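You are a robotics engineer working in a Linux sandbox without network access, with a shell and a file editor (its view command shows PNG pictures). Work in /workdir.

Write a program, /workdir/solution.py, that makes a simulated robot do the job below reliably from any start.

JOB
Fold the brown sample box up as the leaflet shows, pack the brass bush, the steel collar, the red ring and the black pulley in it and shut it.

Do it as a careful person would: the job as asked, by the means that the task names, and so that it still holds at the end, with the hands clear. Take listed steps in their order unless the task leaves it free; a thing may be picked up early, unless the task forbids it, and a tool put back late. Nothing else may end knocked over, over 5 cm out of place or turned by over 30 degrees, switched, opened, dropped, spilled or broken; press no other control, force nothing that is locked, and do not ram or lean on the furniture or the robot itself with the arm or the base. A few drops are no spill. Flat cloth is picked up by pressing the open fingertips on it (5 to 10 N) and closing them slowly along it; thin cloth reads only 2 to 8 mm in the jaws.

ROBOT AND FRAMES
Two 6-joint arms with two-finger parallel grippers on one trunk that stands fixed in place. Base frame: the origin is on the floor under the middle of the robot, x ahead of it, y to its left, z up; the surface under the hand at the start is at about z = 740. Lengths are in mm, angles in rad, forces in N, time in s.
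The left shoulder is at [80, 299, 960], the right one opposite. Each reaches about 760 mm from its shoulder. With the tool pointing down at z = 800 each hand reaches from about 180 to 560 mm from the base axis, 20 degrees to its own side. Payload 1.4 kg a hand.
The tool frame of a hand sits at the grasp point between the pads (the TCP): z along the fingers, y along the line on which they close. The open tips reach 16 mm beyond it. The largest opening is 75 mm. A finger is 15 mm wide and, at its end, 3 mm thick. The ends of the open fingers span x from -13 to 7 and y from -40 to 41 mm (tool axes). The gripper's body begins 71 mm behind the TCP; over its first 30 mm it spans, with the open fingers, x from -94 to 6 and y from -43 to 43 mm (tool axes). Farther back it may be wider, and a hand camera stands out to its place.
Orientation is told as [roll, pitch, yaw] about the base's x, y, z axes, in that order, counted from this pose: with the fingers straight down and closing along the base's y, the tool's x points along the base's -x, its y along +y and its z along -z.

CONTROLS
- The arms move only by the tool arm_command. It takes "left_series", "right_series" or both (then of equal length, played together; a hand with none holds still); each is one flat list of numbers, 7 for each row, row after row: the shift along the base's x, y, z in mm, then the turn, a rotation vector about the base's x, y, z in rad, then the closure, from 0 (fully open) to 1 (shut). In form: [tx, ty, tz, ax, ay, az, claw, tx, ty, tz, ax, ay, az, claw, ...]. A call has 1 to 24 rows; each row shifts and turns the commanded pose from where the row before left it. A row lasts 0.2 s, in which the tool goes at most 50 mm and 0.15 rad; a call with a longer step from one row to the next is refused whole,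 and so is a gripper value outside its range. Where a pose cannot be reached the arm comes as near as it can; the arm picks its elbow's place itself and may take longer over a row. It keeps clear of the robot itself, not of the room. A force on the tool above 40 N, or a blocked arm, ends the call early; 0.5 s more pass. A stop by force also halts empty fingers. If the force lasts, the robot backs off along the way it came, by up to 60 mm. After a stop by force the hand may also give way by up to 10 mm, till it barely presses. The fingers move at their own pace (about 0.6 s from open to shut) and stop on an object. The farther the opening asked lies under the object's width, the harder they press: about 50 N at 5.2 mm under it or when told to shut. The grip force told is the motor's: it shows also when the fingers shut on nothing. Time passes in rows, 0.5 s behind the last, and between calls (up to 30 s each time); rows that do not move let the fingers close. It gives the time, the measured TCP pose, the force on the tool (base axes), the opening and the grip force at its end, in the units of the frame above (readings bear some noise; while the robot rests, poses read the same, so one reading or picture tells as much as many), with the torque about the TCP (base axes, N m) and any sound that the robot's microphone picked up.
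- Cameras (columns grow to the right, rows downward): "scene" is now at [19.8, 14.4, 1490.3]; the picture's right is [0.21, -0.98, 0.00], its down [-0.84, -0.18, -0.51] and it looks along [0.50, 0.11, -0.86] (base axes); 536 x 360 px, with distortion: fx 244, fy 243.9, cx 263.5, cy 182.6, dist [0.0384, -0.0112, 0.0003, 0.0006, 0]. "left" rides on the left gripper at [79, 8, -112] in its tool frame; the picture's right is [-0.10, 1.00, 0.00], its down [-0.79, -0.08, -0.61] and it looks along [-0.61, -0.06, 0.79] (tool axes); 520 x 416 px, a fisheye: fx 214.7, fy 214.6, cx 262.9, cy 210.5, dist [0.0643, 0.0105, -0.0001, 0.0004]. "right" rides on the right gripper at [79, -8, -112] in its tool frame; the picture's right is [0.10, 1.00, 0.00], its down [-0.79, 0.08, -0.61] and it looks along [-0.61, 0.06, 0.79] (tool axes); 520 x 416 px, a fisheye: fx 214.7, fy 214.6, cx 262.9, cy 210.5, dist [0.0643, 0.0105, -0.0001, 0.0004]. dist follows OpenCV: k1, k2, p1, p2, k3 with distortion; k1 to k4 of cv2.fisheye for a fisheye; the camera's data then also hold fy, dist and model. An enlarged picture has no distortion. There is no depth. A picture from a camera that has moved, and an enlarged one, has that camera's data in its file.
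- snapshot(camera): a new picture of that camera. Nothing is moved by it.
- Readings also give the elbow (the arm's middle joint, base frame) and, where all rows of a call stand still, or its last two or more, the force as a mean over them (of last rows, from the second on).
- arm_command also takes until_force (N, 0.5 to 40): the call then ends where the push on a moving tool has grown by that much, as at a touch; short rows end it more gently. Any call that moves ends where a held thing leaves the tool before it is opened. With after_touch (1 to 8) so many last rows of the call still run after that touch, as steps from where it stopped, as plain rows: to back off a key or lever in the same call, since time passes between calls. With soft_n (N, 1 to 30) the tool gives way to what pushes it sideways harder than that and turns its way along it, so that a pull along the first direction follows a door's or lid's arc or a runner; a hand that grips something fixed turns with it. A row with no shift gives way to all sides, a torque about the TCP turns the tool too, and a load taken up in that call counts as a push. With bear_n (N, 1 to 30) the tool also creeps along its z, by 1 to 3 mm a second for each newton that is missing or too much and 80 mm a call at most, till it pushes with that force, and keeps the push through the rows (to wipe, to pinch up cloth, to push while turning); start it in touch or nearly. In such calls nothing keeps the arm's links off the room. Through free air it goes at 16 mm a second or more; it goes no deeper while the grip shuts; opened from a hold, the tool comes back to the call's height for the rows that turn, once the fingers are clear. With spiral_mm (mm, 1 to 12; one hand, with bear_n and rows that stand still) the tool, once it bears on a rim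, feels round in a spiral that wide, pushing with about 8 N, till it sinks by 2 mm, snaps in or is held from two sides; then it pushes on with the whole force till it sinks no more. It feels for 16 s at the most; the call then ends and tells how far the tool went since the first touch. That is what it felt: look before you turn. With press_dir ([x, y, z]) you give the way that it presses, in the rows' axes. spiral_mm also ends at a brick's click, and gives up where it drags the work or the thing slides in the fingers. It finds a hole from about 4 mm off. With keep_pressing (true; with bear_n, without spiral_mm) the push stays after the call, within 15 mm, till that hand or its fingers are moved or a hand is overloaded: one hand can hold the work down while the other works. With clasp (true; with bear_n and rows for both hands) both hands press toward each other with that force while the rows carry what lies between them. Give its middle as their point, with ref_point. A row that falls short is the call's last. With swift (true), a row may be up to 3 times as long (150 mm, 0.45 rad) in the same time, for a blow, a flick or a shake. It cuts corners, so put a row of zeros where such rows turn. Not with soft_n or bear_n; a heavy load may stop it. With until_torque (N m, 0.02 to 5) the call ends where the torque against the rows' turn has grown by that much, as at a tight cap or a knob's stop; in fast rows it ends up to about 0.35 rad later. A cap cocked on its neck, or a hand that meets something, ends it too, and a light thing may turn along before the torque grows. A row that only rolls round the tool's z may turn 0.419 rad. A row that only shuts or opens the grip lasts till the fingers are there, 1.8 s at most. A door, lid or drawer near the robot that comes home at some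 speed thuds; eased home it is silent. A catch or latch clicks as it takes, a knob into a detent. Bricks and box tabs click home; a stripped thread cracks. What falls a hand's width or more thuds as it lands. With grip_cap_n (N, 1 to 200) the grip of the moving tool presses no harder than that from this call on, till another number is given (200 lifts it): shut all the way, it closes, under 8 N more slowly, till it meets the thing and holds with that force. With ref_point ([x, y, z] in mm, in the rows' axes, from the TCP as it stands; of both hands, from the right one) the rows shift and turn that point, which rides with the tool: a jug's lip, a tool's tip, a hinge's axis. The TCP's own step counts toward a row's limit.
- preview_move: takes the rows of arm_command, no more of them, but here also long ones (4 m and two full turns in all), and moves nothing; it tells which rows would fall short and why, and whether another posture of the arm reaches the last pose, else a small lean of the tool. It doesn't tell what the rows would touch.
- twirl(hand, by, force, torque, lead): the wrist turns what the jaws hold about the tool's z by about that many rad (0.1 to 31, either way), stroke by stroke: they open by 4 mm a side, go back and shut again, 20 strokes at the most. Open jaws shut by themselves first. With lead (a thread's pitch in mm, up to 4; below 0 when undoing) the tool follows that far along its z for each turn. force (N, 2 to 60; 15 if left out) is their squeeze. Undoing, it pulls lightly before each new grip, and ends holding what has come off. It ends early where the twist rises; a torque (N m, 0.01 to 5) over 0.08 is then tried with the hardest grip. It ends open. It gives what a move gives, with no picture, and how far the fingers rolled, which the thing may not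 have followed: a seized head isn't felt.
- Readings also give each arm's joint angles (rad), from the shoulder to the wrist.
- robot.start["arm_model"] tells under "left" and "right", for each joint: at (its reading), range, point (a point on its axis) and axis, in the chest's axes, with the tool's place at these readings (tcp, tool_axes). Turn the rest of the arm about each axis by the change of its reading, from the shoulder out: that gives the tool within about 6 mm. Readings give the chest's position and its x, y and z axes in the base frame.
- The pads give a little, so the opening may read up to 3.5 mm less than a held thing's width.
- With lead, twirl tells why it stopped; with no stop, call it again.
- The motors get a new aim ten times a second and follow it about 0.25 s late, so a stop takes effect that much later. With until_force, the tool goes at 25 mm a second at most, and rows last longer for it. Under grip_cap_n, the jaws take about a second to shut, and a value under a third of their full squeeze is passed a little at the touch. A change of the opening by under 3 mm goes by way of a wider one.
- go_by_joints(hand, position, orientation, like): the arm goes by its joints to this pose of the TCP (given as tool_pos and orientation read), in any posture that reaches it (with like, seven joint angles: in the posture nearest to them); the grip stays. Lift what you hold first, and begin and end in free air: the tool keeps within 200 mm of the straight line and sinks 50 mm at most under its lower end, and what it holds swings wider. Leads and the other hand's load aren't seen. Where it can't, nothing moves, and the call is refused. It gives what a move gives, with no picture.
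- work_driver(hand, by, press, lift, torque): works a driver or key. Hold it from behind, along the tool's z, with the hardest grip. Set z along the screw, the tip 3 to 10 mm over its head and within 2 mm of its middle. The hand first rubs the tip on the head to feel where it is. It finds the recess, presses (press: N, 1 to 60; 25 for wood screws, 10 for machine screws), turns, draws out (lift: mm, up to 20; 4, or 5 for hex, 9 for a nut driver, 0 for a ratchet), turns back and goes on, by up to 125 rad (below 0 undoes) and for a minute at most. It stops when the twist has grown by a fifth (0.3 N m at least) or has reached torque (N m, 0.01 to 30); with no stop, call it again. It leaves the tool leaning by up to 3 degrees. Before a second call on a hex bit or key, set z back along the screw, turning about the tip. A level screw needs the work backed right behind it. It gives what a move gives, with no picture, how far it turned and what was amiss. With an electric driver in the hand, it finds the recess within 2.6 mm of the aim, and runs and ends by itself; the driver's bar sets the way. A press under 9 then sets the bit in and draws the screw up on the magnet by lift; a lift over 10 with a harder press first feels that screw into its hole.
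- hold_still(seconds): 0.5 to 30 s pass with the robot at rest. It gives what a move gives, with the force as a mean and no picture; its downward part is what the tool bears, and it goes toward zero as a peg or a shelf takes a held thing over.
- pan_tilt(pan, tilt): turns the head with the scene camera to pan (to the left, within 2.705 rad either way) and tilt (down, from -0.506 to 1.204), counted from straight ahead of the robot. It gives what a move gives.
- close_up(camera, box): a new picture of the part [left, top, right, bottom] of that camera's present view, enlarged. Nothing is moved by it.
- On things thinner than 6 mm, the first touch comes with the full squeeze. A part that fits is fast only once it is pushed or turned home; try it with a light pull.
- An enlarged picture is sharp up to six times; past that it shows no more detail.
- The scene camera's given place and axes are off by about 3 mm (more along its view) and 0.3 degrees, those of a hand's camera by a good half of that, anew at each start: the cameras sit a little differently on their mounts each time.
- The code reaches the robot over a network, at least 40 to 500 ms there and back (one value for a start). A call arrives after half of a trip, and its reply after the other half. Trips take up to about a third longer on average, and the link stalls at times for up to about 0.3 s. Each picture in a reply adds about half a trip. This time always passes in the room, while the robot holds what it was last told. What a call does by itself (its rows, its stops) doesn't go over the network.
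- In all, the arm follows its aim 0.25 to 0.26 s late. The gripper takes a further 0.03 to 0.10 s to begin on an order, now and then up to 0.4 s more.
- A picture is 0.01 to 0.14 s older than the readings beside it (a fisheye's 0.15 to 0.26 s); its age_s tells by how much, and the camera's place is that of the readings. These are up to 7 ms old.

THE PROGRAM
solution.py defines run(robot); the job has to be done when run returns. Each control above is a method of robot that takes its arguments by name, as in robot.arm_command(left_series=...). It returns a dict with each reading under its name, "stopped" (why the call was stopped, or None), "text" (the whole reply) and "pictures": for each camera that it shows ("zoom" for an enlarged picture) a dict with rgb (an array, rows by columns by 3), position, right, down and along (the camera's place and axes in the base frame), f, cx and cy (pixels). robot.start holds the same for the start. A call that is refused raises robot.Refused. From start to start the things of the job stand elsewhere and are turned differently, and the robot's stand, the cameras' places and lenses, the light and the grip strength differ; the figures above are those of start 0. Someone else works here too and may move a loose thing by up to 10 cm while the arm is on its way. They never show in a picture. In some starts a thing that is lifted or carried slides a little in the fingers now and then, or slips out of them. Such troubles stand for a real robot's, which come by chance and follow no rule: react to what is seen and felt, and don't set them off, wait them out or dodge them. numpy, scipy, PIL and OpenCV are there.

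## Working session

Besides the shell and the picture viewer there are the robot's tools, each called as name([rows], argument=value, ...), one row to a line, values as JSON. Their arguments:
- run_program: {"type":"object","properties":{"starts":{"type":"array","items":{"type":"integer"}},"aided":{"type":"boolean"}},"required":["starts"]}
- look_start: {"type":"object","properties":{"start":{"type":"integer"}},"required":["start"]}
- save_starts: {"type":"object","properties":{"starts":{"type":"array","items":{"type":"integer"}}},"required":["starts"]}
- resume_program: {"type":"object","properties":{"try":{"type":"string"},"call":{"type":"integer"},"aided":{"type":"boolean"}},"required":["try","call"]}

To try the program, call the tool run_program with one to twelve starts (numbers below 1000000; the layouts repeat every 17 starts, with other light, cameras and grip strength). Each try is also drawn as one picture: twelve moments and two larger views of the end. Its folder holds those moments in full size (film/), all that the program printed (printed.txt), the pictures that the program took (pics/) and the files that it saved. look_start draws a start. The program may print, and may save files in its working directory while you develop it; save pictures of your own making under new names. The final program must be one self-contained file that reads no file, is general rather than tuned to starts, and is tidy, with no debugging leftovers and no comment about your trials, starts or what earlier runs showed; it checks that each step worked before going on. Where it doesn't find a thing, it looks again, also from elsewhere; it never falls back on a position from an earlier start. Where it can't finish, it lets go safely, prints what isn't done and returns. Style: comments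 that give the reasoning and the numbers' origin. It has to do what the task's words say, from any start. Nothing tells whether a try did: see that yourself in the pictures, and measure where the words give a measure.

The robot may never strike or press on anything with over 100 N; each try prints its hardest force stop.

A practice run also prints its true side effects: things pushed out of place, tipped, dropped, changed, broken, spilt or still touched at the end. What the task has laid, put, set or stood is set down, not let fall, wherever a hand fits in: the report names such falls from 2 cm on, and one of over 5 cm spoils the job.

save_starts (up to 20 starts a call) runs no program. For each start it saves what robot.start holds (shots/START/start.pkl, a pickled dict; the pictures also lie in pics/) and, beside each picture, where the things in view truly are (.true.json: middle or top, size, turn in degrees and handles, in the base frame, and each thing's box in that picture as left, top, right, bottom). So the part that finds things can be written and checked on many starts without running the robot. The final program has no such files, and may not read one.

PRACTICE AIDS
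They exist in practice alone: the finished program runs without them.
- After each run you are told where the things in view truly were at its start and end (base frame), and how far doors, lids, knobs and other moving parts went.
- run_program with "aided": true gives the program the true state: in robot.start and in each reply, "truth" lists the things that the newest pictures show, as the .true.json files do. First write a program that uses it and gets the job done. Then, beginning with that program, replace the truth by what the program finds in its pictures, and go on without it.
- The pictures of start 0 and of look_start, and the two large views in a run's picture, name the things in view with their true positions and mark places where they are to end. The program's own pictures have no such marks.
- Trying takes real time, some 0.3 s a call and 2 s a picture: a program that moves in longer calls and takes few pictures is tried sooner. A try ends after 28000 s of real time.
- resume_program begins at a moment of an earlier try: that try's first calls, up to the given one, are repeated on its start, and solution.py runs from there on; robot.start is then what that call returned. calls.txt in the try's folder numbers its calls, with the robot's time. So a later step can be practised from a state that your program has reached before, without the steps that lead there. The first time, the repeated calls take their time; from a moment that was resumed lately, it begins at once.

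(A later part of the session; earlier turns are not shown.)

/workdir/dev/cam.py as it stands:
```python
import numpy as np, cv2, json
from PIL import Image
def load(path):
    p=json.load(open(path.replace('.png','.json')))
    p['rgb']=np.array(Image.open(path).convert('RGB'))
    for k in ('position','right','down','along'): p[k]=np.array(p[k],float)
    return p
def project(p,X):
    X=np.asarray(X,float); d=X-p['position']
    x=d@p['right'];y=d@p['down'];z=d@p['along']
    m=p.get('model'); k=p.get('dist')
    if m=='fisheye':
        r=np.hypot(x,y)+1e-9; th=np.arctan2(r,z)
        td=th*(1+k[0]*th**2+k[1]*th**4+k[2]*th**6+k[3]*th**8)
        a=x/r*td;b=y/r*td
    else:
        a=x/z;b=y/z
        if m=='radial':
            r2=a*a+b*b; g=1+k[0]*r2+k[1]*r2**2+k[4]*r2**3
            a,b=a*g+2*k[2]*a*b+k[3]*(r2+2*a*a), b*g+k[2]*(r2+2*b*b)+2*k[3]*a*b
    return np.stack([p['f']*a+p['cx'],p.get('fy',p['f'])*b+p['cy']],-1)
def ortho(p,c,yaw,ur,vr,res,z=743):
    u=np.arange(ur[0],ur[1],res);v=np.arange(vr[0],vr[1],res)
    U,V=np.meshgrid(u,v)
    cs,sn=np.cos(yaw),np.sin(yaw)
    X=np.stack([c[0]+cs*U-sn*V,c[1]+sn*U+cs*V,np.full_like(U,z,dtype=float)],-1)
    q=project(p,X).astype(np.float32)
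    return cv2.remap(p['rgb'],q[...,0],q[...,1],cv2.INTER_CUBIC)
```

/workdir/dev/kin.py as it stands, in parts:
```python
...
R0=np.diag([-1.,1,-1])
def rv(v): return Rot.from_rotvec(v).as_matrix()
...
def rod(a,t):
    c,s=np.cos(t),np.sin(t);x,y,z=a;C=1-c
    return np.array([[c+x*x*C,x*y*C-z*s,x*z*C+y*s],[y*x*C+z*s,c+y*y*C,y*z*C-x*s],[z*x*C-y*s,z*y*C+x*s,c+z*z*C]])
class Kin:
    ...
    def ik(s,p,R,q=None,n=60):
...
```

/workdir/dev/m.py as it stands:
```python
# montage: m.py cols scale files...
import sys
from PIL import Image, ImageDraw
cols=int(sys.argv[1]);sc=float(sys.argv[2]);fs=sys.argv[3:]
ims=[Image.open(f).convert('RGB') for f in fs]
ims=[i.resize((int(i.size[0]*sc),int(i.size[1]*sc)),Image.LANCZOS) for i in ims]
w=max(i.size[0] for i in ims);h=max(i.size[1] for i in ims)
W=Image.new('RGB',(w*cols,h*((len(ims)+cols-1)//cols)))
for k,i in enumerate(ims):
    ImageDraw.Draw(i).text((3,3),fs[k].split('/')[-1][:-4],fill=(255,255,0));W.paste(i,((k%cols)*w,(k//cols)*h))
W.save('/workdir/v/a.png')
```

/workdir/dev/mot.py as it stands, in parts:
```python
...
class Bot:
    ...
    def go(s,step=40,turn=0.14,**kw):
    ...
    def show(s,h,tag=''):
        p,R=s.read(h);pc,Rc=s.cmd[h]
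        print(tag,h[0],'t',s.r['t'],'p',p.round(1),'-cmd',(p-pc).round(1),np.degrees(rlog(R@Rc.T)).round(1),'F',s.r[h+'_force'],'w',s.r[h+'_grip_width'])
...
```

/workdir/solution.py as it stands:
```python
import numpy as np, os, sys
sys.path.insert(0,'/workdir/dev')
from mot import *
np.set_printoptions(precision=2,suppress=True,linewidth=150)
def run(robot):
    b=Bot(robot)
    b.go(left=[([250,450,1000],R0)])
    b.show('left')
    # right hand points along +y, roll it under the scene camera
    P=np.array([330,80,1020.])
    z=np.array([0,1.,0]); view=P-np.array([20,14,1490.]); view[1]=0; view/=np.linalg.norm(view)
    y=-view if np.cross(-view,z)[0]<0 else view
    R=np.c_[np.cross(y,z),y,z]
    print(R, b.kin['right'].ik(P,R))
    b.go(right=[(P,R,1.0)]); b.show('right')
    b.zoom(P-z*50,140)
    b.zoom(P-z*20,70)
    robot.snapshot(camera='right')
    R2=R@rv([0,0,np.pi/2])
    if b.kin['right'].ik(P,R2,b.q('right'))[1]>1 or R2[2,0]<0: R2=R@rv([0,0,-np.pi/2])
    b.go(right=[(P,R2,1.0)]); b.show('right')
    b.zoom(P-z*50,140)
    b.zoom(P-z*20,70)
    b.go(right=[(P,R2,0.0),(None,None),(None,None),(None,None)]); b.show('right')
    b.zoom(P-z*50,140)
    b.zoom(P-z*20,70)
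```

View /workdir/v/a.png

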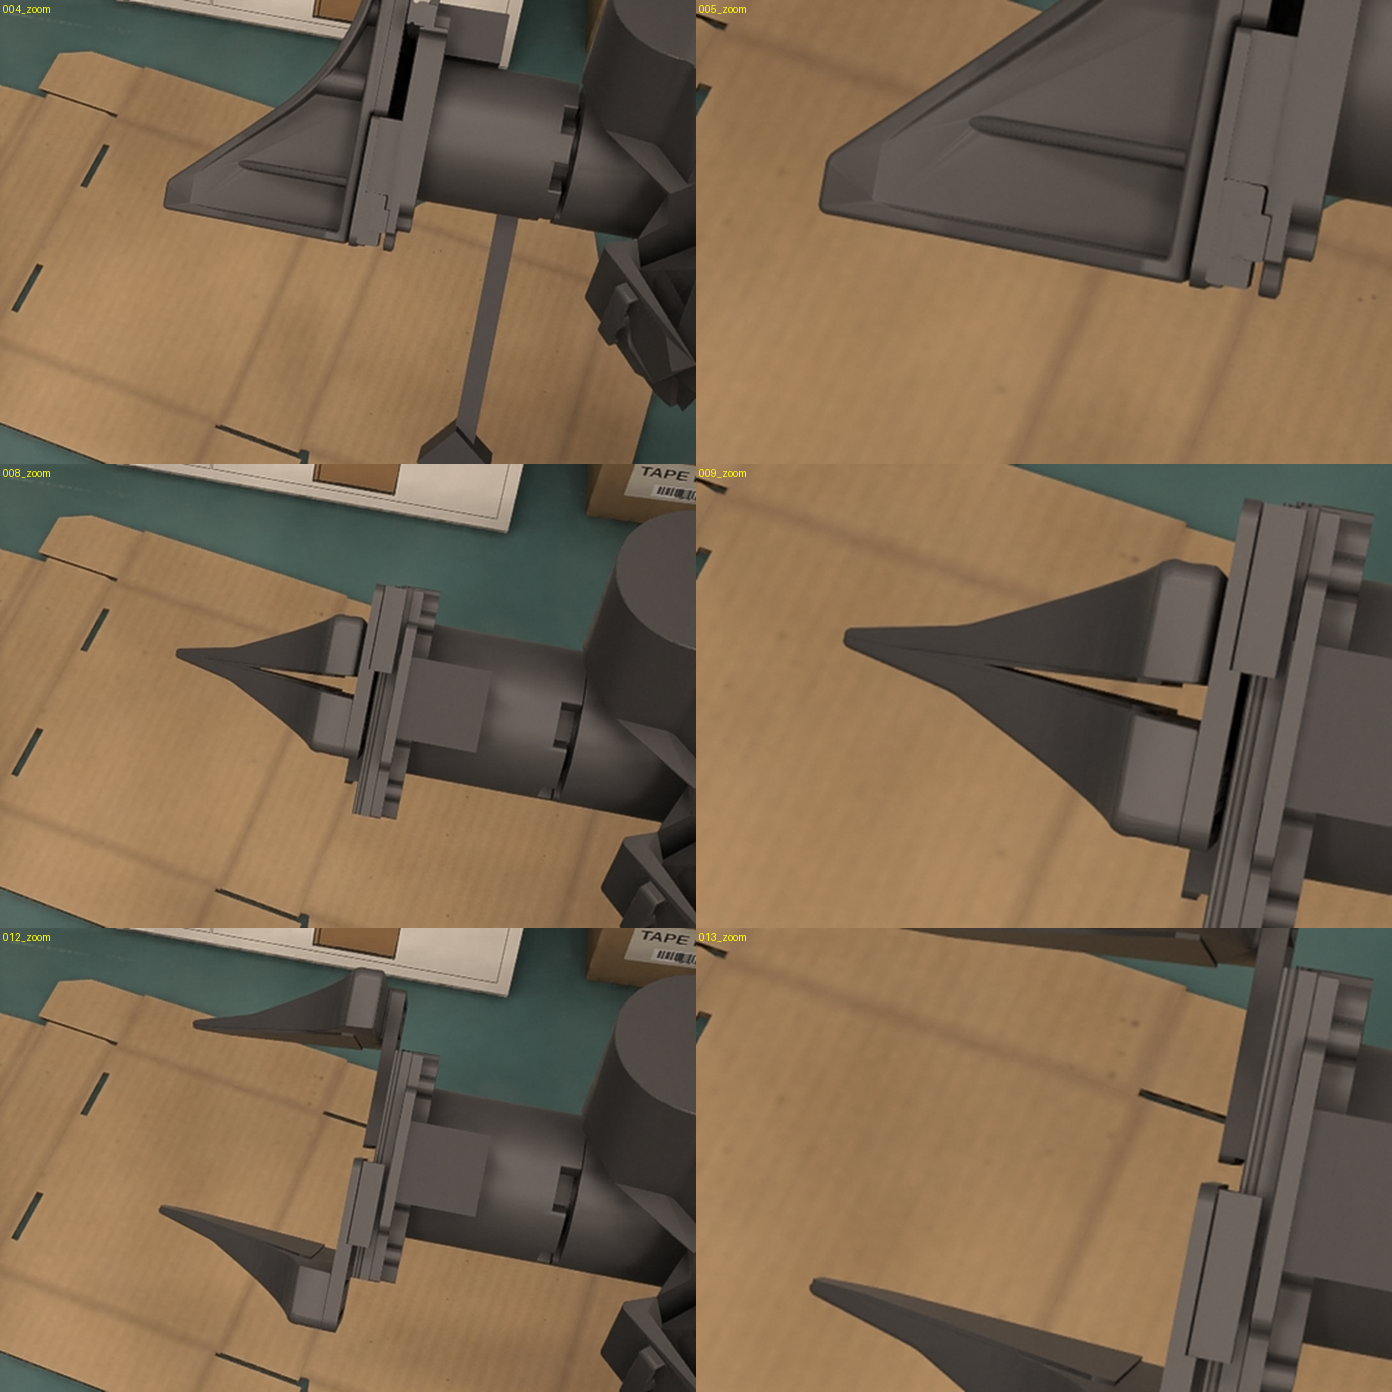

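```bash
cd /workdir; python3 -c "
import sys;sys.path.insert(0,'dev')
from cam import *
from kin import *
P=np.array([330,80,1020.])
z=np.array([0,1.,0]); view=P-np.array([20,14,1490.]); view[1]=0; view/=np.linalg.norm(view)
y=-view if np.cross(-view,z)[0]<0 else view
R=np.c_[np.cross(y,z),y,z]
out=[]
for f,P,ax,rng in (('004',[331.1,80.5,1021.8],R[:,0],(-100,90)),('008',[332,79.1,1019.2],R[:,0],(-70,70)),('012',[332,79.5,1019.4],R[:,0],(-70,70))):
    p=load(f'runs/004_start0/pics/{f}_zoom.png')
    k=3
    A,Z=np.meshgrid(np.arange(*rng,1/k),np.arange(-180,40,1/k))
    X=np.array(P)+A[...,None]*ax+Z[...,None]*z
    q=project(p,X).astype(np.float32)
    o=cv2.remap(p['rgb'],q[...,0],q[...,1],cv2.INTER_CUBIC);o=cv2.convertScaleAbs(o,alpha=1.5)
    for a in range(-100,100,20):
        cv2.line(o,((a-rng[0])*k,0),((a-rng[0])*k,999),(0,255,255) if a==0 else (255,255,0));cv2.putText(o,str(a),((a-rng[0])*k,650),0,0.4,(255,255,255))
    for a in range(-180,40,20):
        cv2.line(o,(0,(a+180)*k),(999,(a+180)*k),(0,255,255) if a==0 else (255,255,0));cv2.putText(o,str(a),(0,(a+180)*k),0,0.4,(255,255,255))
    out.append(o)
Image.fromarray(np.hstack(out)).save('v/a.png')
"
```

```text
(no output)
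```

View /workdir/v/a.png

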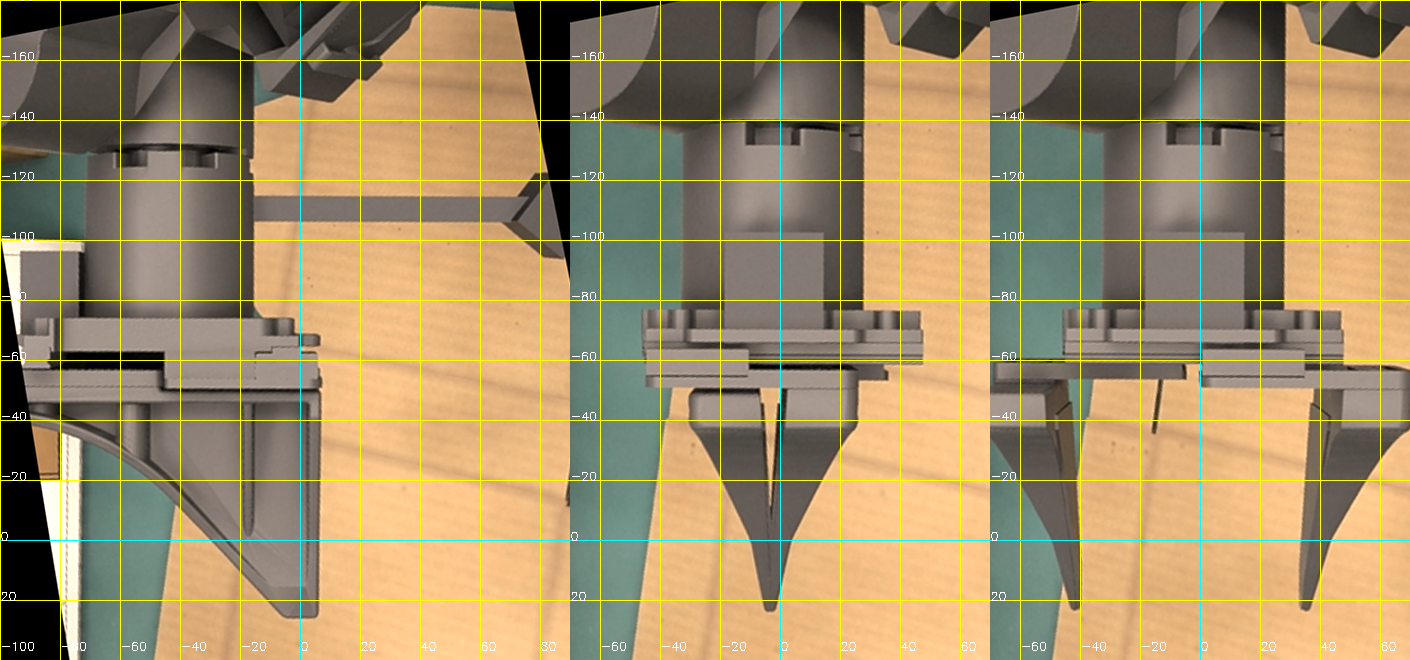

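```bash
cd /workdir
cat > dev/boxm.py <<'E'
import numpy as np, cv2
from kin import rod, rv, rlog
from cam import project
T=3.0
def _panels():
    P={}
    def add(n,parent,pt,ax,poly): P[n]=dict(parent=parent,pt=np.array([*pt,0.]),ax=np.array([*ax,0.]),poly=np.array(poly,float))
    def sym(h): return h+[(-u,v) for u,v in h[::-1]]
    add('floor',None,(0,0),(1,0),sym([(91.5,-76.5),(91.5,76.5)]))
    add('front','floor',(0,-76.5),(-1,0),sym([(91.5,-125),(91.5,-76.5)]))
    add('top','front',(0,-125),(-1,0),sym([(89,-131),(89,-125)]))
    add('inner','top',(0,-131),(-1,0),sym([(33.5,-178),(35.5,-181),(65.5,-181),(67.5,-178),(86.3,-178),(88.7,-131)]))
    add('back','floor',(0,76.5),(1,0),sym([(91.5,76.5),(91.5,125)]))
    add('lid','back',(0,125),(1,0),sym([(87.5,125),(87.5,268)]))
    add('flap','lid',(0,268),(1,0),sym([(82,268),(71,307)]))
    for s,k in ((1,'+'),(-1,'-')):
        m=lambda h:[(s*u,v) for u,v in h][::s]
        add('side'+k,'floor',(s*91.5,0),(0,-s),m([(91.5,-73.5),(139.5,-73.5),(139.5,73.5),(91.5,73.5)]))
        add('fear'+k,'side'+k,(0,-73.5),(-1,0),m([(94.5,-133.5),(128,-133.5),(137.5,-113.5),(137.5,-73.5),(94.5,-73.5)]))
        add('bear'+k,'side'+k,(0,73.5),(1,0),m([(94.5,73.5),(137.5,73.5),(137.5,108.3),(128,128.3),(94.5,128.3)]))
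        add('wing'+k,'lid',(s*87.5,0),(0,-s),m([(87.5,130.5),(95,132),(103,138),(116,153),(127,175),(127,245),(87.5,260)]))
    return P
PAN=_panels();NAMES=list(PAN);HINGES=NAMES[1:]
def frames(pose,ang):
    "pose (x,y,yaw); ang dict rad -> name:(R,t) from flat coords (z=0 mid-card) to base"
    F={'floor':(rod((0,0,1),pose[2]),np.array([pose[0],pose[1],741.5]))}
    for n in HINGES:
        p=PAN[n];R,t=F[p['parent']];Ri=rod(p['ax'],ang.get(n,0.))
        F[n]=(R@Ri,t+R@(p['pt']-Ri@p['pt']))
    return F
def _samples(step):
    "outline points of each panel that are not on a hinge: panel idx, point, outward normal"
    I=[];X=[];N=[]
    for i,n in enumerate(NAMES):
        poly=PAN[n]['poly']
        for a,b in zip(poly,np.roll(poly,-1,0)):
            L=np.linalg.norm(b-a)
            if L<8: continue
            d=(b-a)/L;k=max(1,int(round(L/step)))
            for t in (np.arange(k)+.5)/k:
                x=a+(b-a)*t;nn=np.array([d[1],-d[0]]);I.append(i);X.append(x);N.append(nn)
    return np.array(I),np.array(X),np.array(N)
def inside(poly,x):
    a=poly;b=np.roll(poly,-1,0);y=x[:,1:2]
    with np.errstate(all='ignore'):
        c=((a[:,1]>y)!=(b[:,1]>y))&(x[:,0:1]<(b[:,0]-a[:,0])*(y-a[:,1])/(b[:,1]-a[:,1])+a[:,0])
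    return c.sum(1)%2==1
def draw(p,pose,ang,k=2):
    im=cv2.resize(p['rgb'],None,fx=k,fy=k,interpolation=cv2.INTER_CUBIC)
    for n,(R,t) in frames(pose,ang).items():
        poly=PAN[n]['poly'];pts=np.concatenate([np.linspace(a,b,8) for a,b in zip(poly,np.roll(poly,-1,0))])
        q=(project(p,np.c_[pts,np.full(len(pts),1.5)]@R.T+t)+.5)*k-.5
        cv2.polylines(im,[(q*16).astype(np.int32)],True,(0,255,255),1,cv2.LINE_AA,4)
    return im
def moved(p,d):
    "camera with correction d: shift (3), turn (3, about the camera's own place)"
    q=dict(p);R=rv(d[3:6]);q['position']=p['position']+d[:3]
    for k in ('right','down','along'): q[k]=R@p[k]
    return q
SI,SX,SN=_samples(5.)
def flat_outline():
    out=SX+SN*5;keep=np.ones(len(SX),bool)
    for n in NAMES: keep&=~inside(PAN[n]['poly'],out)
    return SX[keep],SN[keep]
OX,ON=flat_outline()
def cardness(rgb):
    f=cv2.GaussianBlur(rgb.astype(np.float32),(0,0),.6)
    return f[...,0]-.5*(f[...,1]+f[...,2])
def fit_flat(p,pose,d=None,free='cam',verbose=False,ranges=(25,25,15,10,6,4,3,3)):
    C=cardness(p['rgb']);d=np.zeros(6) if d is None else d.copy();pose=np.array(pose,float)
    def pts(pose,d,off=0):
        R=rod((0,0,1),pose[2]);q=moved(p,d)
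        X=np.c_[OX,np.zeros(len(OX))]@R.T+[pose[0],pose[1],743];N=np.c_[ON,np.zeros(len(OX))]@R.T
        X[:,2]-=3*(np.sum((q['position']-X)*N,1)>0)
        return project(q,X+off*np.cross(N,[0,0,1])),project(q,X+N)
    for rg in ranges:
        a,o=pts(pose,d);tg=pts(pose,d,1)[0]-a;n=np.c_[tg[:,1],-tg[:,0]];n/=np.linalg.norm(n,axis=1)[:,None];n*=np.sign(np.sum(n*(o-a),1))[:,None]
        s=np.arange(-rg-2,rg+2.01,.5);Q=(a[:,None]+s[None,:,None]*n[:,None]).astype(np.float32)
        V=cv2.remap(C,Q[...,0],Q[...,1],cv2.INTER_LINEAR,borderValue=np.nan)
        g=np.nan_to_num(V[:,:-4]-V[:,4:]);ss=s[2:-2];j=np.clip(g.argmax(1),2,len(ss)-3);i=np.arange(len(j))
        w=np.clip(np.stack([g[i,j+k] for k in range(-2,3)],1)-.5*g[i,j][:,None],0,None);e=ss[j]+.5*(w@np.arange(-2,3))/(w.sum(1)+1e-9)
        ok=(g[i,j]>12)&(np.nan_to_num(V[i,np.clip(j+8,0,len(s)-1)])<-2)
        if free=='cam':
            J=np.stack([np.sum((pts(pose,d+h)[0]-a)*n,1)/h.sum() for h in np.diag([.1]*3+[1e-3]*3)],1);pr=np.diag([1/15.]*3+[1/.08]*3)**2;x0=d
        else:
            J=np.stack([np.sum((pts(pose+h,d)[0]-a)*n,1)/h.sum() for h in np.diag([.1,.1,1e-3])],1);pr=np.eye(3)*1e-9;x0=np.zeros(3)
        dx=np.zeros(J.shape[1]);sg=max(rg/4,.5)
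        for _ in range(6):
            r=e-J@dx;w=ok/(1+(r/sg)**2)**2/sg**2/4
            dx=np.linalg.solve(J.T@(J*w[:,None])+pr,J.T@(w*e)-pr@x0)
        if free=='cam': d=d+dx
        else: pose=pose+dx
    r=e-J@dx;good=ok&(abs(r)<1.5)
    return pose,d,int(good.sum()),float(np.sqrt(np.mean(r[good]**2))) if good.any() else 9
E
python3 -c "
import sys;sys.path.insert(0,'dev')
from cam import *
from boxm import *
from kin import *
import pickle
np.set_printoptions(precision=1,suppress=True,linewidth=150)
ims=[]
for i in range(17):
    s=pickle.load(open(f'shots/{i}/start.pkl','rb'))
    T={}
    for c in ('scene','left','right'):
        for t in json.load(open(f'shots/{i}/pics/000_{c}.true.json'))['things']: T[t['name']]=t
    b=T['brown sample box'];pose=[*b['centre'][:2],np.radians(b['yaw'])]
    for h in ('left','right'):
        p=s['pictures'][h]
        _,d,n,r=fit_flat(p,pose)
        tip=np.array(s[h+'_tool_pos']);dt=d[:3]+(rv(d[3:])-np.eye(3))@(tip-p['position'])
        print(i,h[0],'tcp err',dt,'deg',np.degrees(d[3:]),n,round(r,2),end=' | ')
        if i<3: ims.append(draw(moved(p,d),pose,{},2)[150:650])
    print()
Image.fromarray(np.vstack([np.hstack(ims[k:k+2]) for k in (0,2)])).save('v/a.png')
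"
```

```text
0 l tcp err [-1.4  0.6 -0.1] deg [ 0.   4.3 -1.4] 247 0.18 | 0 r tcp err [ 3.2 -2.3 -2.8] deg [-2.  -1.   1.9] 219 0.16 | 
1 l tcp err [ 2.4  2.2 -0.2] deg [-0.5  0.3 -2. ] 177 0.16 | 1 r tcp err [-0.7 -2.9  3.9] deg [-0.6  0.7 -5.1] 258 0.19 | 
2 l tcp err [-2.2  2.9  1.7] deg [1.2 0.4 0.1] 265 0.18 | 2 r tcp err [ 5.5  4.9 -1. ] deg [1.3 2.6 4.3] 159 0.18 | 
3 l tcp err [ 2.   3.5 -2.6] deg [ 1.7 -1.   0.3] 222 0.2 | 3 r tcp err [ 2.9 -3.4 -0.9] deg [-2.4  0.2 -2.2] 221 0.17 | 
4 l tcp err [ 1.   6.1 -1.9] deg [ 1.  -1.1  1.7] 219 0.18 | 4 r tcp err [ 2.4  3.3 -0.8] deg [-1.6 -1.7 -0.9] 236 0.17 | 
5 l tcp err [-2.9 -8.8 -2.5] deg [-2. -3.  6.] 260 0.2 | 5 r tcp err [-3.7  0.   2. ] deg [0.5 0.6 0.2] 236 0.19 | 
6 l tcp err [-2.4 -9.8 -5. ] deg [-1.1 -3.1 -0.8] 241 0.2 | 6 r tcp err [ 1.4 -0.4  0.4] deg [-1.6 -0.1  3.8] 251 0.16 | 
7 l tcp err [ 4.2  6.9 -3.8] deg [2.  1.4 0.4] 259 0.19 | 7 r tcp err [ 0.3 -0.8  2.6] deg [ 0.5  1.1 -0.6] 245 0.21 | 
8 l tcp err [-1.9  0.9  0.8] deg [-0.1  1.3  2.2] 271 0.2 | 8 r tcp err [-3.   9.4 -1.1] deg [ 1.7 -2.3  2.6] 259 0.19 | 
9 l tcp err [-0.1 11.9 -2.6] deg [ 3.  -0.7 -1.1] 231 0.17 | 9 r tcp err [-1.5 -1.2 -0.9] deg [-0.6  1.2  1.3] 219 0.19 | 
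10 l tcp err [ 0.2 -0.3  0. ] deg [-1.3  0.7 -1.3] 247 0.18 | 10 r tcp err [  4.  -11.1  -0. ] deg [-3.4  1.8 -1.6] 231 0.21 | 
11 l tcp err [-5.7 -3.7  1.2] deg [-1.   0.7  0.8] 281 0.2 | 11 r tcp err [-0.1 -2.8  1.4] deg [-0.5  0.4 -0.8] 262 0.18 | 
12 l tcp err [-1.2  8.   1.8] deg [ 2.3  2.  -0.2] 220 0.19 | 12 r tcp err [ 4.   1.2 -4.6] deg [-1.2 -0.2 -0.8] 220 0.18 | 
13 l tcp err [ 0.2 -0.5  2.5] deg [-1.4 -1.2 -2. ] 258 0.24 | 13 r tcp err [-1.   7.1 -3. ] deg [-0.2 -2.5 -0.6] 241 0.22 | 
14 l tcp err [ 1.6  6.6 -0.9] deg [ 1.7  4.  -1.8] 258 0.18 | 14 r tcp err [ 3.3 -0.9  0.5] deg [-0.7  0.1  1. ] 245 0.18 | 
15 l tcp err [ 1.   1.6 -0.7] deg [-0.7 -2.2  1.8] 246 0.18 | 15 r tcp err [ 1.  -4.2  0.4] deg [-1.   0.8 -3.8] 251 0.2 | 
16 l tcp err [ 1.2 -1.  -2.3] deg [-0.5 -0.4 -0.9] 251 0.19 | 16 r tcp err [-0.9 -4.   1.7] deg [-0.5  1.3 -0.6] 256 0.19 | 
```

View /workdir/v/a.png

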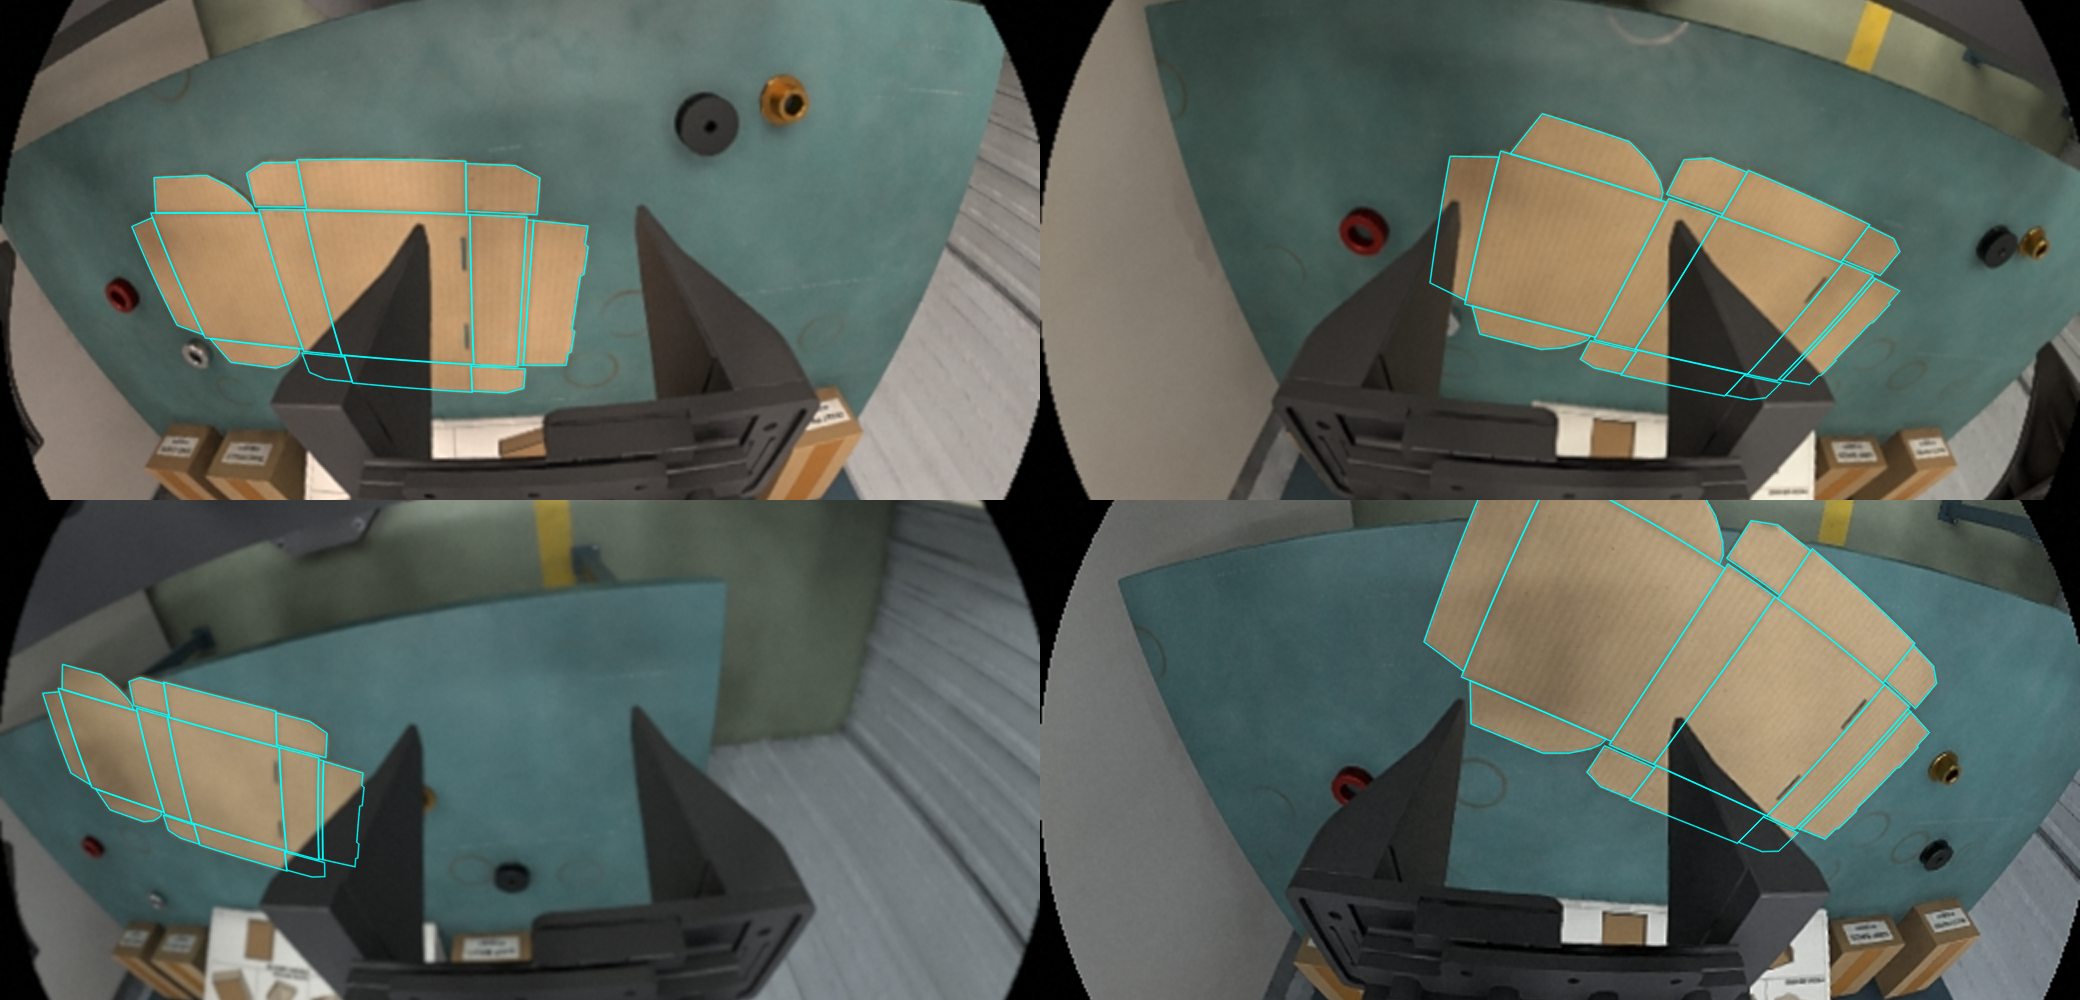

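```bash
cd /workdir; cat > solution.py <<'E'
import numpy as np, os, sys, pickle
sys.path.insert(0,'/workdir/dev')
from mot import *
np.set_printoptions(precision=2,suppress=True,linewidth=150)
def run(robot):
    b=Bot(robot)
    T={t['name']:t for t in robot.start['truth']};c=np.array(T['brown sample box']['centre'])
    rng=np.random.default_rng(1);D=[]
    park={'left':[230,380,960],'right':[230,-330,960]}
    for h,o,sg in (('left','right',1),('right','left',-1)):
        b.go(**{o:[(park[o],R0)]})
        for i in range(22):
            while 1:
                p=np.array([c[0]+rng.uniform(-140,60),c[1]+rng.uniform(-200,100),rng.uniform(800,880)])
                R=rv([rng.uniform(-.6,.1)*sg,rng.uniform(-.5,.2),0])@rv([0,0,rng.uniform(-1.6,1.6)])@R0
                q,e=b.kin[h].ik(p,R,b.q(h))
                if e<.1 and q[2]>.9 and abs(q[5])<1.9 and abs(q[3])<1.3: break
            b.go(**{h:[(p,R),(None,None),(None,None)]})
            r=robot.snapshot(camera=h)
            D.append((h,b.cmd[h],{k:v for k,v in b.r.items() if k!='pictures'},r['pictures'][h]))
            if i%4==0:b.show(h)
    pickle.dump((robot.start,D),open('cal.pkl','wb'))
    h='right';p=np.array([c[0]-60,c[1]-150,790.])
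    b.go(right=[(p+[0,0,40],R0,1),(p,R0,1),(None,None),(None,None)]);b.show(h)
    for z in (770,765,760,757,754,751,748,745,742,739,745,751,757,763,770):
        p[2]=z;b.go(right=[(p.copy(),R0),(None,None),(None,None)]);b.show(h)
E
```

```text
(no output)
```

run_program(starts=[0,10], aided=true)

```text
start 0: the program ran to its end; ended at 164 s after 106 calls; force stops 0; side effects: none; picture: runs/005_start0/film.png
truly, at the start (base frame, mm): brown sample box middle [463.0, 143.0, 741.0], turned 170.0 degrees; brass bush middle [308.0, 502.0, 750.0], turned 49.0 degrees; brown sample box inside top [463.0, 141.0, 743.0], turned 170.0 degrees; steel collar middle [524.0, -161.0, 748.0], turned 71.0 degrees; red ring middle [423.0, -233.0, 749.0], turned 56.0 degrees; black pulley middle [324.0, 431.0, 749.0], turned 2.0 degrees; brown sample box right lid wing middle [325.0, -35.0, 741.0], turned to 0.0 degrees (shut 90.0, open 0.0); brown sample box right front ear middle [367.0, 264.0, 741.0], turned to -0.0 degrees (shut 90.0, open 0.0); brown sample box right back ear middle [332.0, 64.0, 741.0], turned to 0.0 degrees (shut 90.0, open 0.0); brown sample box right side middle [349.0, 163.0, 741.0], turned to 0.0 degrees (shut 90.0, open 0.0); brown sample box lid middle [429.0, -50.0, 741.0], turned to 0.0 degrees (shut 90.0, open 0.0); brown sample box lid flap middle [413.0, -140.0, 741.0], turned to 0.0 degrees (shut 90.0, open 0.0); brown sample box wall top middle [485.0, 269.0, 741.0], turned to -0.0 degrees (shut 90.0, open 0.0); brown sample box front wall middle [480.0, 242.0, 741.0], turned to -0.0 degrees (shut 90.0, open 0.0); brown sample box inner wall middle [490.0, 296.0, 741.0], turned to 0.0 degrees (shut 90.0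, open 0.0); brown sample box back wall middle [446.0, 44.0, 741.0], turned to -0.0 degrees (shut 90.0, open 0.0)
truly, at the end (base frame, mm): brown sample box middle [463.0, 143.0, 742.0], turned 170.0 degrees; brass bush middle [308.0, 502.0, 750.0], turned 49.0 degrees; brown sample box inside top [463.0, 141.0, 743.0], turned 170.0 degrees; steel collar middle [524.0, -161.0, 748.0], turned 71.0 degrees; red ring middle [423.0, -233.0, 749.0], turned 56.0 degrees; black pulley middle [324.0, 431.0, 749.0], turned 2.0 degrees; brown sample box lid middle [429.0, -50.0, 741.0], turned to 0.0 degrees (shut 90.0, open 0.0); brown sample box back wall middle [446.0, 44.0, 742.0], turned to -0.0 degrees (shut 90.0, open 0.0); brown sample box right lid wing middle [325.0, -35.0, 742.0], turned to 0.0 degrees (shut 90.0, open 0.0); brown sample box right back ear middle [332.0, 64.0, 742.0], turned to 0.0 degrees (shut 90.0, open 0.0); brown sample box lid flap middle [413.0, -140.0, 742.0], turned to 0.0 degrees (shut 90.0, open 0.0); brown sample box left lid wing middle [532.0, -71.0, 742.0], turned to 0.0 degrees (shut 90.0, open 0.0); brown sample box left back ear middle [559.0, 24.0, 742.0], turned to -0.0 degrees (shut 90.0, open 0.0); brown sample box right side middle [349.0, 163.0, 742.0], turned to 0.0 degrees (shut 90.0, open 0.0); brown sample box left side middle [577.0, 123.0, 742.0], turned to -0.0 degrees (shut 90.0, open 0.0); brown sample box front wall middle [480.0, 242.0, 742.0], turned to 0.0 degrees (shut 90.0, open 0.0)
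truly, parts that move: brown sample box right lid wing turns from 90 (shut) to 0 (open) degrees: 0 at the start, 0 to 0 on the way, 0 at the end; brown sample box right front ear turns from 90 (shut) to 0 (open) degrees: -0 at the start, -0 to -0 on the way, -0 at the end; brown sample box right back ear turns from 90 (shut) to 0 (open) degrees: 0 at the start, 0 to 0 on the way, 0 at the end; brown sample box right side turns from 90 (shut) to 0 (open) degrees: 0 at the start, 0 to 0 on the way, 0 at the end; brown sample box lid turns from 90 (shut) to 0 (open) degrees: 0 at the start, 0 to 0 on the way, 0 at the end; brown sample box lid flap turns from 90 (shut) to 0 (open) degrees: 0 at the start, 0 to 0 on the way, 0 at the end; brown sample box wall top turns from 90 (shut) to 0 (open) degrees: -0 at the start, -0 to -0 on the way, -0 at the end; brown sample box front wall turns from 90 (shut) to 0 (open) degrees: -0 at the start, -0 to -0 on the way, 0 at the end
0.9  68.6 850.2] -cmd [-1.  -1.2  3. ] [ 0.2 -0.4 -0.4] F [0.6, 0.1, 0.4] w 75.0
 l t 39.3 p [341.7 131.1 829.1] -cmd [-2.5 -1.8 -1.3] [-0.1  0.2 -0.2] F [0.9, -0.8, -0.1] w 75.0
 l t 51.9 p [344.4   2.9 826.2] -cmd [-0.5 -1.1  3.5] [-0.  -0.  -0.3] F [-0.1, 0.8, 0.8] w 75.0
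 l t 66.6 p [516.5  63.8 825.3] -cmd [0.5 0.3 1.7] [-0.1 -0.1 -0.2] F [-0.3, -0.6, 0.4] w 75.0
 r t 76.4 p [471.5  75.1 818.7] -cmd [-1.1 -0.7  2. ] [0.1 0.1 0.1] F [-0.7, -0.8, 0.2] w 75.0
 r t 88.9 p [348.6  50.4 808.1] -cmd [ 2.  -0.7  0.6] [-0.1  0.   0.4] F [-0.3, 0.0, 0.2] w 75.0
 r t 105.6 p [377.1 113.8 867.6] -cmd [-0.3 -2.1  3.2] [0.3 0.2 0. ] F [0.2, -0.4, 1.2] w 75.0
 r t 115.1 p [363.6  46.7 841.9] -cmd [-0.2 -2.3 -1.6] [-0.6  0.1 -0.2] F [0.4, 0.8, -0.3] w 75.0
 r t 126.5 p [327.9  -6.9 823.9] -cmd [ 0.9  0.6 -1. ] [ 0.2  0.2 -0. ] F [0.6, 0.1, 0.0] w 75.0
 r t 136.6 p [358.5 189.  828.2] -cmd [ 0.1 -0.7  4.2] [ 0.4 -0.2  0.2] F [-0.1, 1.1, 0.9] w 75.0
 r t 144.6 p [402.4  -6.6 791.8] -cmd [-0.6  0.4  1.8] [ 0.  -0.1  0.5] F [-0.7, 0.0, 0.0] w 0.0
 r t 145.8 p [402.9  -6.6 773.5] -cmd [-0.1  0.4  3.5] [ 0.1 -0.2  0.4] F [0.4, 0.3, 0.4] w 0.0
 r t 147.1 p [403.4  -6.  770.1] -cmd [0.4 1.  5.1] [ 0.1 -0.3  0.4] F [0.3, 0.8, 0.8] w 0.0
 r t 148.4 p [402.5  -6.7 764.2] -cmd [-0.5  0.3  4.2] [ 0.1 -0.2  0.4] F [0.5, -0.1, 1.2] w 0.0
 r t 149.8 p [402.5  -6.8 761.3] -cmd [-0.5  0.2  4.3] [ 0.1 -0.2  0.4] F [0.5, -0.2, -0.2] w 0.0
 r t 151.1 p [402.7  -7.  761. ] -cmd [-0.3  0.   7. ] [ 0.1 -0.2  0.3] F [-0.4, -0.4, 1.7] w 0.0
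 r t 152.4 p [402.2  -6.8 760.6] -cmd [-0.8  0.2  9.6] [ 0.1 -0.2  0.4] F [-1.5, -2.7, 2.8] w 0.0
 r t 153.7 p [402.6  -7.  760.5] -cmd [-0.4  0.  12.5] [ 0.1 -0.2  0.3] F [-1.6, -1.5, 2.9] w 0.0
 r t 155.0 p [402.6  -7.1 760.3] -cmd [-0.4 -0.1 15.3] [ 0.1 -0.2  0.3] F [-1.7, -1.3, 4.5] w 0.0
 r t 156.3 p [402.5  -6.9 760.1] -cmd [-0.5  0.1 18.1] [ 0.1 -0.1  0.3] F [-2.1, -1.3, 5.6] w 0.0
 r t 157.5 p [402.4  -6.6 759.9] -cmd [-0.6  0.4 20.9] [ 0.1 -0.1  0.3] F [-0.6, -0.3, 7.1] w 0.0
 r t 158.8 p [402.3  -6.5 760.3] -cmd [-0.7  0.5 15.3] [ 0.1 -0.1  0.4] F [-0.1, -0.1, 4.1] w 0.0
 r t 160.1 p [402.5  -6.3 760.7] -cmd [-0.5  0.7  9.7] [ 0.1 -0.1  0.4] F [0.8, 0.4, 4.3] w 0.0
 r t 161.4 p [402.4  -6.5 761. ] -cmd [-0.6  0.5  4. ] [ 0.1 -0.1  0.3] F [0.5, 1.5, 1.9] w 0.0
 r t 162.7 p [401.9  -6.9 761.7] -cmd [-1.1  0.1 -1.3] [0.1 0.  0.3] F [0.4, 1.0, -0.3] w 0.0
 r t 164.0 p [399.9  -8.2 765.5] -cmd [-3.1 -1.2 -4.5] [-0.3  0.5  0.4] F [0.6, 0.3, 0.3] w 0.0

start 10: the program ran to its end; ended at 154 s after 106 calls; force stops 0; side effects: none; picture: runs/005_start10/film.png
truly, at the start (base frame, mm): brown sample box middle [325.0, 171.0, 741.0], turned 160.0 degrees; brass bush middle [602.0, 380.0, 750.0], turned 170.0 degrees; brown sample box inside top [324.0, 169.0, 743.0], turned 160.0 degrees; steel collar middle [348.0, -210.0, 748.0], turned -79.0 degrees; red ring middle [425.0, -268.0, 749.0], turned -60.0 degrees; black pulley middle [412.0, 460.0, 749.0], turned 145.0 degrees; brown sample box lid middle [257.0, -14.0, 741.0], turned to 0.0 degrees (shut 90.0, open 0.0); brown sample box front wall middle [359.0, 265.0, 741.0], turned to -0.0 degrees (shut 90.0, open 0.0); brown sample box wall top middle [369.0, 291.0, 741.0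], turned to -0.0 degrees (shut 90.0, open 0.0); brown sample box right front ear middle [252.0, 307.0, 741.0], turned to -0.0 degrees (shut 90.0, open 0.0); brown sample box inner wall middle [378.0, 316.0, 741.0], turned to 0.0 degrees (shut 90.0, open 0.0); brown sample box left lid wing middle [355.0, -53.0, 741.0], turned to 0.0 degrees (shut 90.0, open 0.0); brown sample box back wall middle [290.0, 76.0, 741.0], turned to -0.0 degrees (shut 90.0, open 0.0); brown sample box lid flap middle [226.0, -99.0, 741.0], turned to 0.0 degrees (shut 90.0, open 0.0); brown sample box right lid wing middle [157.0, 20.0, 741.0], turned to 0.0 degrees (shut 90.0, open 0.0); brown sample box left back ear middle [399.0, 37.0, 741.0], turned to 0.0 degrees (shut 90.0, open 0.0)
truly, at the end (base frame, mm): brown sample box middle [325.0, 171.0, 741.0], turned 160.0 degrees; brass bush middle [602.0, 380.0, 750.0], turned 170.0 degrees; brown sample box inside top [324.0, 169.0, 743.0], turned 160.0 degrees; steel collar middle [348.0, -210.0, 748.0], turned -79.0 degrees; red ring middle [425.0, -268.0, 749.0], turned -60.0 degrees; black pulley middle [412.0, 460.0, 749.0], turned 145.0 degrees; brown sample box lid middle [257.0, -14.0, 741.0], turned to 0.0 degrees (shut 90.0, open 0.0); brown sample box back wall middle [290.0, 76.0, 741.0], turned to -0.0 degrees (shut 90.0, open 0.0); brown sample box left lid wing middle [355.0, -53.0, 741.0], turned to 0.0 degrees (shut 90.0, open 0.0); brown sample box left back ear middle [399.0, 37.0, 741.0], turned to 0.0 degrees (shut 90.0, open 0.0); brown sample box lid flap middle [226.0, -99.0, 741.0], turned to 0.0 degrees (shut 90.0, open 0.0); brown sample box right lid wing middle [157.0, 20.0, 741.0], turned to 0.0 degrees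 (shut 90.0, open 0.0); brown sample box right back ear middle [182.0, 116.0, 741.0], turned to 0.0 degrees (shut 90.0, open 0.0); brown sample box left side middle [433.0, 131.0, 741.0], turned to 0.0 degrees (shut 90.0, open 0.0); brown sample box right side middle [216.0, 211.0, 741.0], turned to 0.0 degrees (shut 90.0, open 0.0); brown sample box right front ear middle [252.0, 307.0, 741.0], turned to -0.0 degrees (shut 90.0, open 0.0)
truly, parts that move: brown sample box lid turns from 90 (shut) to 0 (open) degrees: 0 at the start, 0 to 0 on the way, 0 at the end; brown sample box front wall turns from 90 (shut) to 0 (open) degrees: -0 at the start, -0 to -0 on the way, -0 at the end; brown sample box wall top turns from 90 (shut) to 0 (open) degrees: -0 at the start, -0 to -0 on the way, -0 at the end; brown sample box right front ear turns from 90 (shut) to 0 (open) degrees: -0 at the start, -0 to -0 on the way, -0 at the end; brown sample box inner wall turns from 90 (shut) to 0 (open) degrees: 0 at the start, 0 to 0 on the way, 0 at the end; brown sample box left lid wing turns from 90 (shut) to 0 (open) degrees: 0 at the start, 0 to 0 on the way, 0 at the end; brown sample box back wall turns from 90 (shut) to 0 (open) degrees: -0 at the start, -0 to -0 on the way, -0 at the end; brown sample box lid flap turns from 90 (shut) to 0 (open) degrees: 0 at the start, 0 to 0 on the way, 0 at the end
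 the arm can: row 6 (row 6: the arm would meet the robot's body; short by 15.0 mm and 0.07 rad)
 r t 85.7 p [349.3 101.2 813.5] -cmd [14.7 -2.6 -3.2] [ 0.7  0.4 -4.6] F [0.5, -0.7, -0.2] w 75.0
   > right hand out of reach, approached as far as the arm can: row 8 (row 8: the arm would meet the robot's body; short by 2.0 mm and 0.14 rad)
   > right hand out of reach, approached as far as the arm can: row 1 (row 1: the arm would meet the robot's body; short by 20.0 mm and 0.105 rad)
 r t 94.3 p [211.5  27.3 851.5] -cmd [17.3  3.8 36.2] [  2.5  -1.7 -20.7] F [-0.2, 0.6, -0.2] w 75.0
 r t 108.9 p [396.5 111.8 908.2] -cmd [18.2  3.4 41.2] [ -1.9   9.5 -18.4] F [-0.6, -0.6, -0.1] w 75.0
 r t 118.8 p [240.4  45.  876.8] -cmd [16.1  1.  37.3] [ -3.7   3.9 -20. ] F [0.0, 1.4, -0.2] w 75.0
 r t 129.7 p [329.4  58.8 893.3] -cmd [15.2  4.2 36.4] [ -1.6   8.6 -18.9] F [-0.7, 1.5, -0.2] w 75.0
 r t 133.9 p [281.4  28.5 831.5] -cmd [16.4  7.5 41.5] [ -6.5  -0.3 -19.7] F [-0.1, 0.4, 0.1] w 0.0
 r t 135.3 p [281.5  27.5 810.7] -cmd [16.5  6.5 40.7] [ -6.6  -0.2 -19.6] F [-0.5, -0.4, 0.6] w 0.0
 r t 136.6 p [281.5  27.  805.5] -cmd [16.5  6.  40.5] [ -6.6  -0.3 -19.7] F [-0.3, 0.1, 0.4] w 0.0
 r t 137.9 p [280.4  26.3 801.5] -cmd [15.4  5.3 41.5] [ -6.6  -0.3 -19.7] F [-0.1, -0.4, 0.5] w 0.0
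 r t 139.2 p [280.5  26.2 798.1] -cmd [15.5  5.2 41.1] [ -6.6  -0.3 -19.7] F [0.8, 0.4, 0.4] w 0.0
 r t 140.5 p [280.4  26.6 794.9] -cmd [15.4  5.6 40.9] [ -6.6  -0.2 -19.6] F [0.6, -0.5, 0.6] w 0.0
 r t 141.8 p [280.6  26.2 792. ] -cmd [15.6  5.2 41. ] [ -6.6  -0.3 -19.7] F [-0.5, -0.3, 0.3] w 0.0
 r t 143.1 p [280.6  26.6 788.4] -cmd [15.6  5.6 40.4] [ -6.6  -0.2 -19.6] F [0.9, 1.3, 1.2] w 0.0
 r t 144.4 p [281.2  27.  785.4] -cmd [16.2  6.  40.4] [ -6.5  -0.3 -19.7] F [-0.1, -0.1, -0.1] w 0.0
 r t 145.7 p [280.8  26.  782.6] -cmd [15.8  5.  40.6] [ -6.6  -0.2 -19.6] F [0.0, -1.2, -0.4] w 0.0
 r t 147.0 p [280.9  25.9 779.6] -cmd [15.9  4.9 40.6] [ -6.6  -0.2 -19.6] F [-0.7, 0.6, -0.4] w 0.0
 r t 148.4 p [279.   24.6 780.5] -cmd [14.   3.6 35.5] [ -7.   -0.  -19.5] F [-0.1, 0.5, 0.0] w 0.0
 r t 149.7 p [278.7  23.4 785.6] -cmd [13.7  2.4 34.6] [ -7.3   0.2 -19.5] F [0.7, -1.0, -0.1] w 0.0
 r t 151.0 p [279.2  24.1 791.8] -cmd [14.2  3.1 34.8] [ -7.2   0.1 -19.5] F [-0.5, 0.4, -0.7] w 0.0
 r t 152.3 p [279.3  23.9 797.4] -cmd [14.3  2.9 34.4] [ -7.2   0.1 -19.6] F [-0.3, 0.0, 0.1] w 0.0
 r t 153.6 p [279.6  24.  804.6] -cmd [14.6  3.  34.6] [ -7.1   0.1 -19.6] F [0.1, 0.4, -0.6] w 0.0
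```

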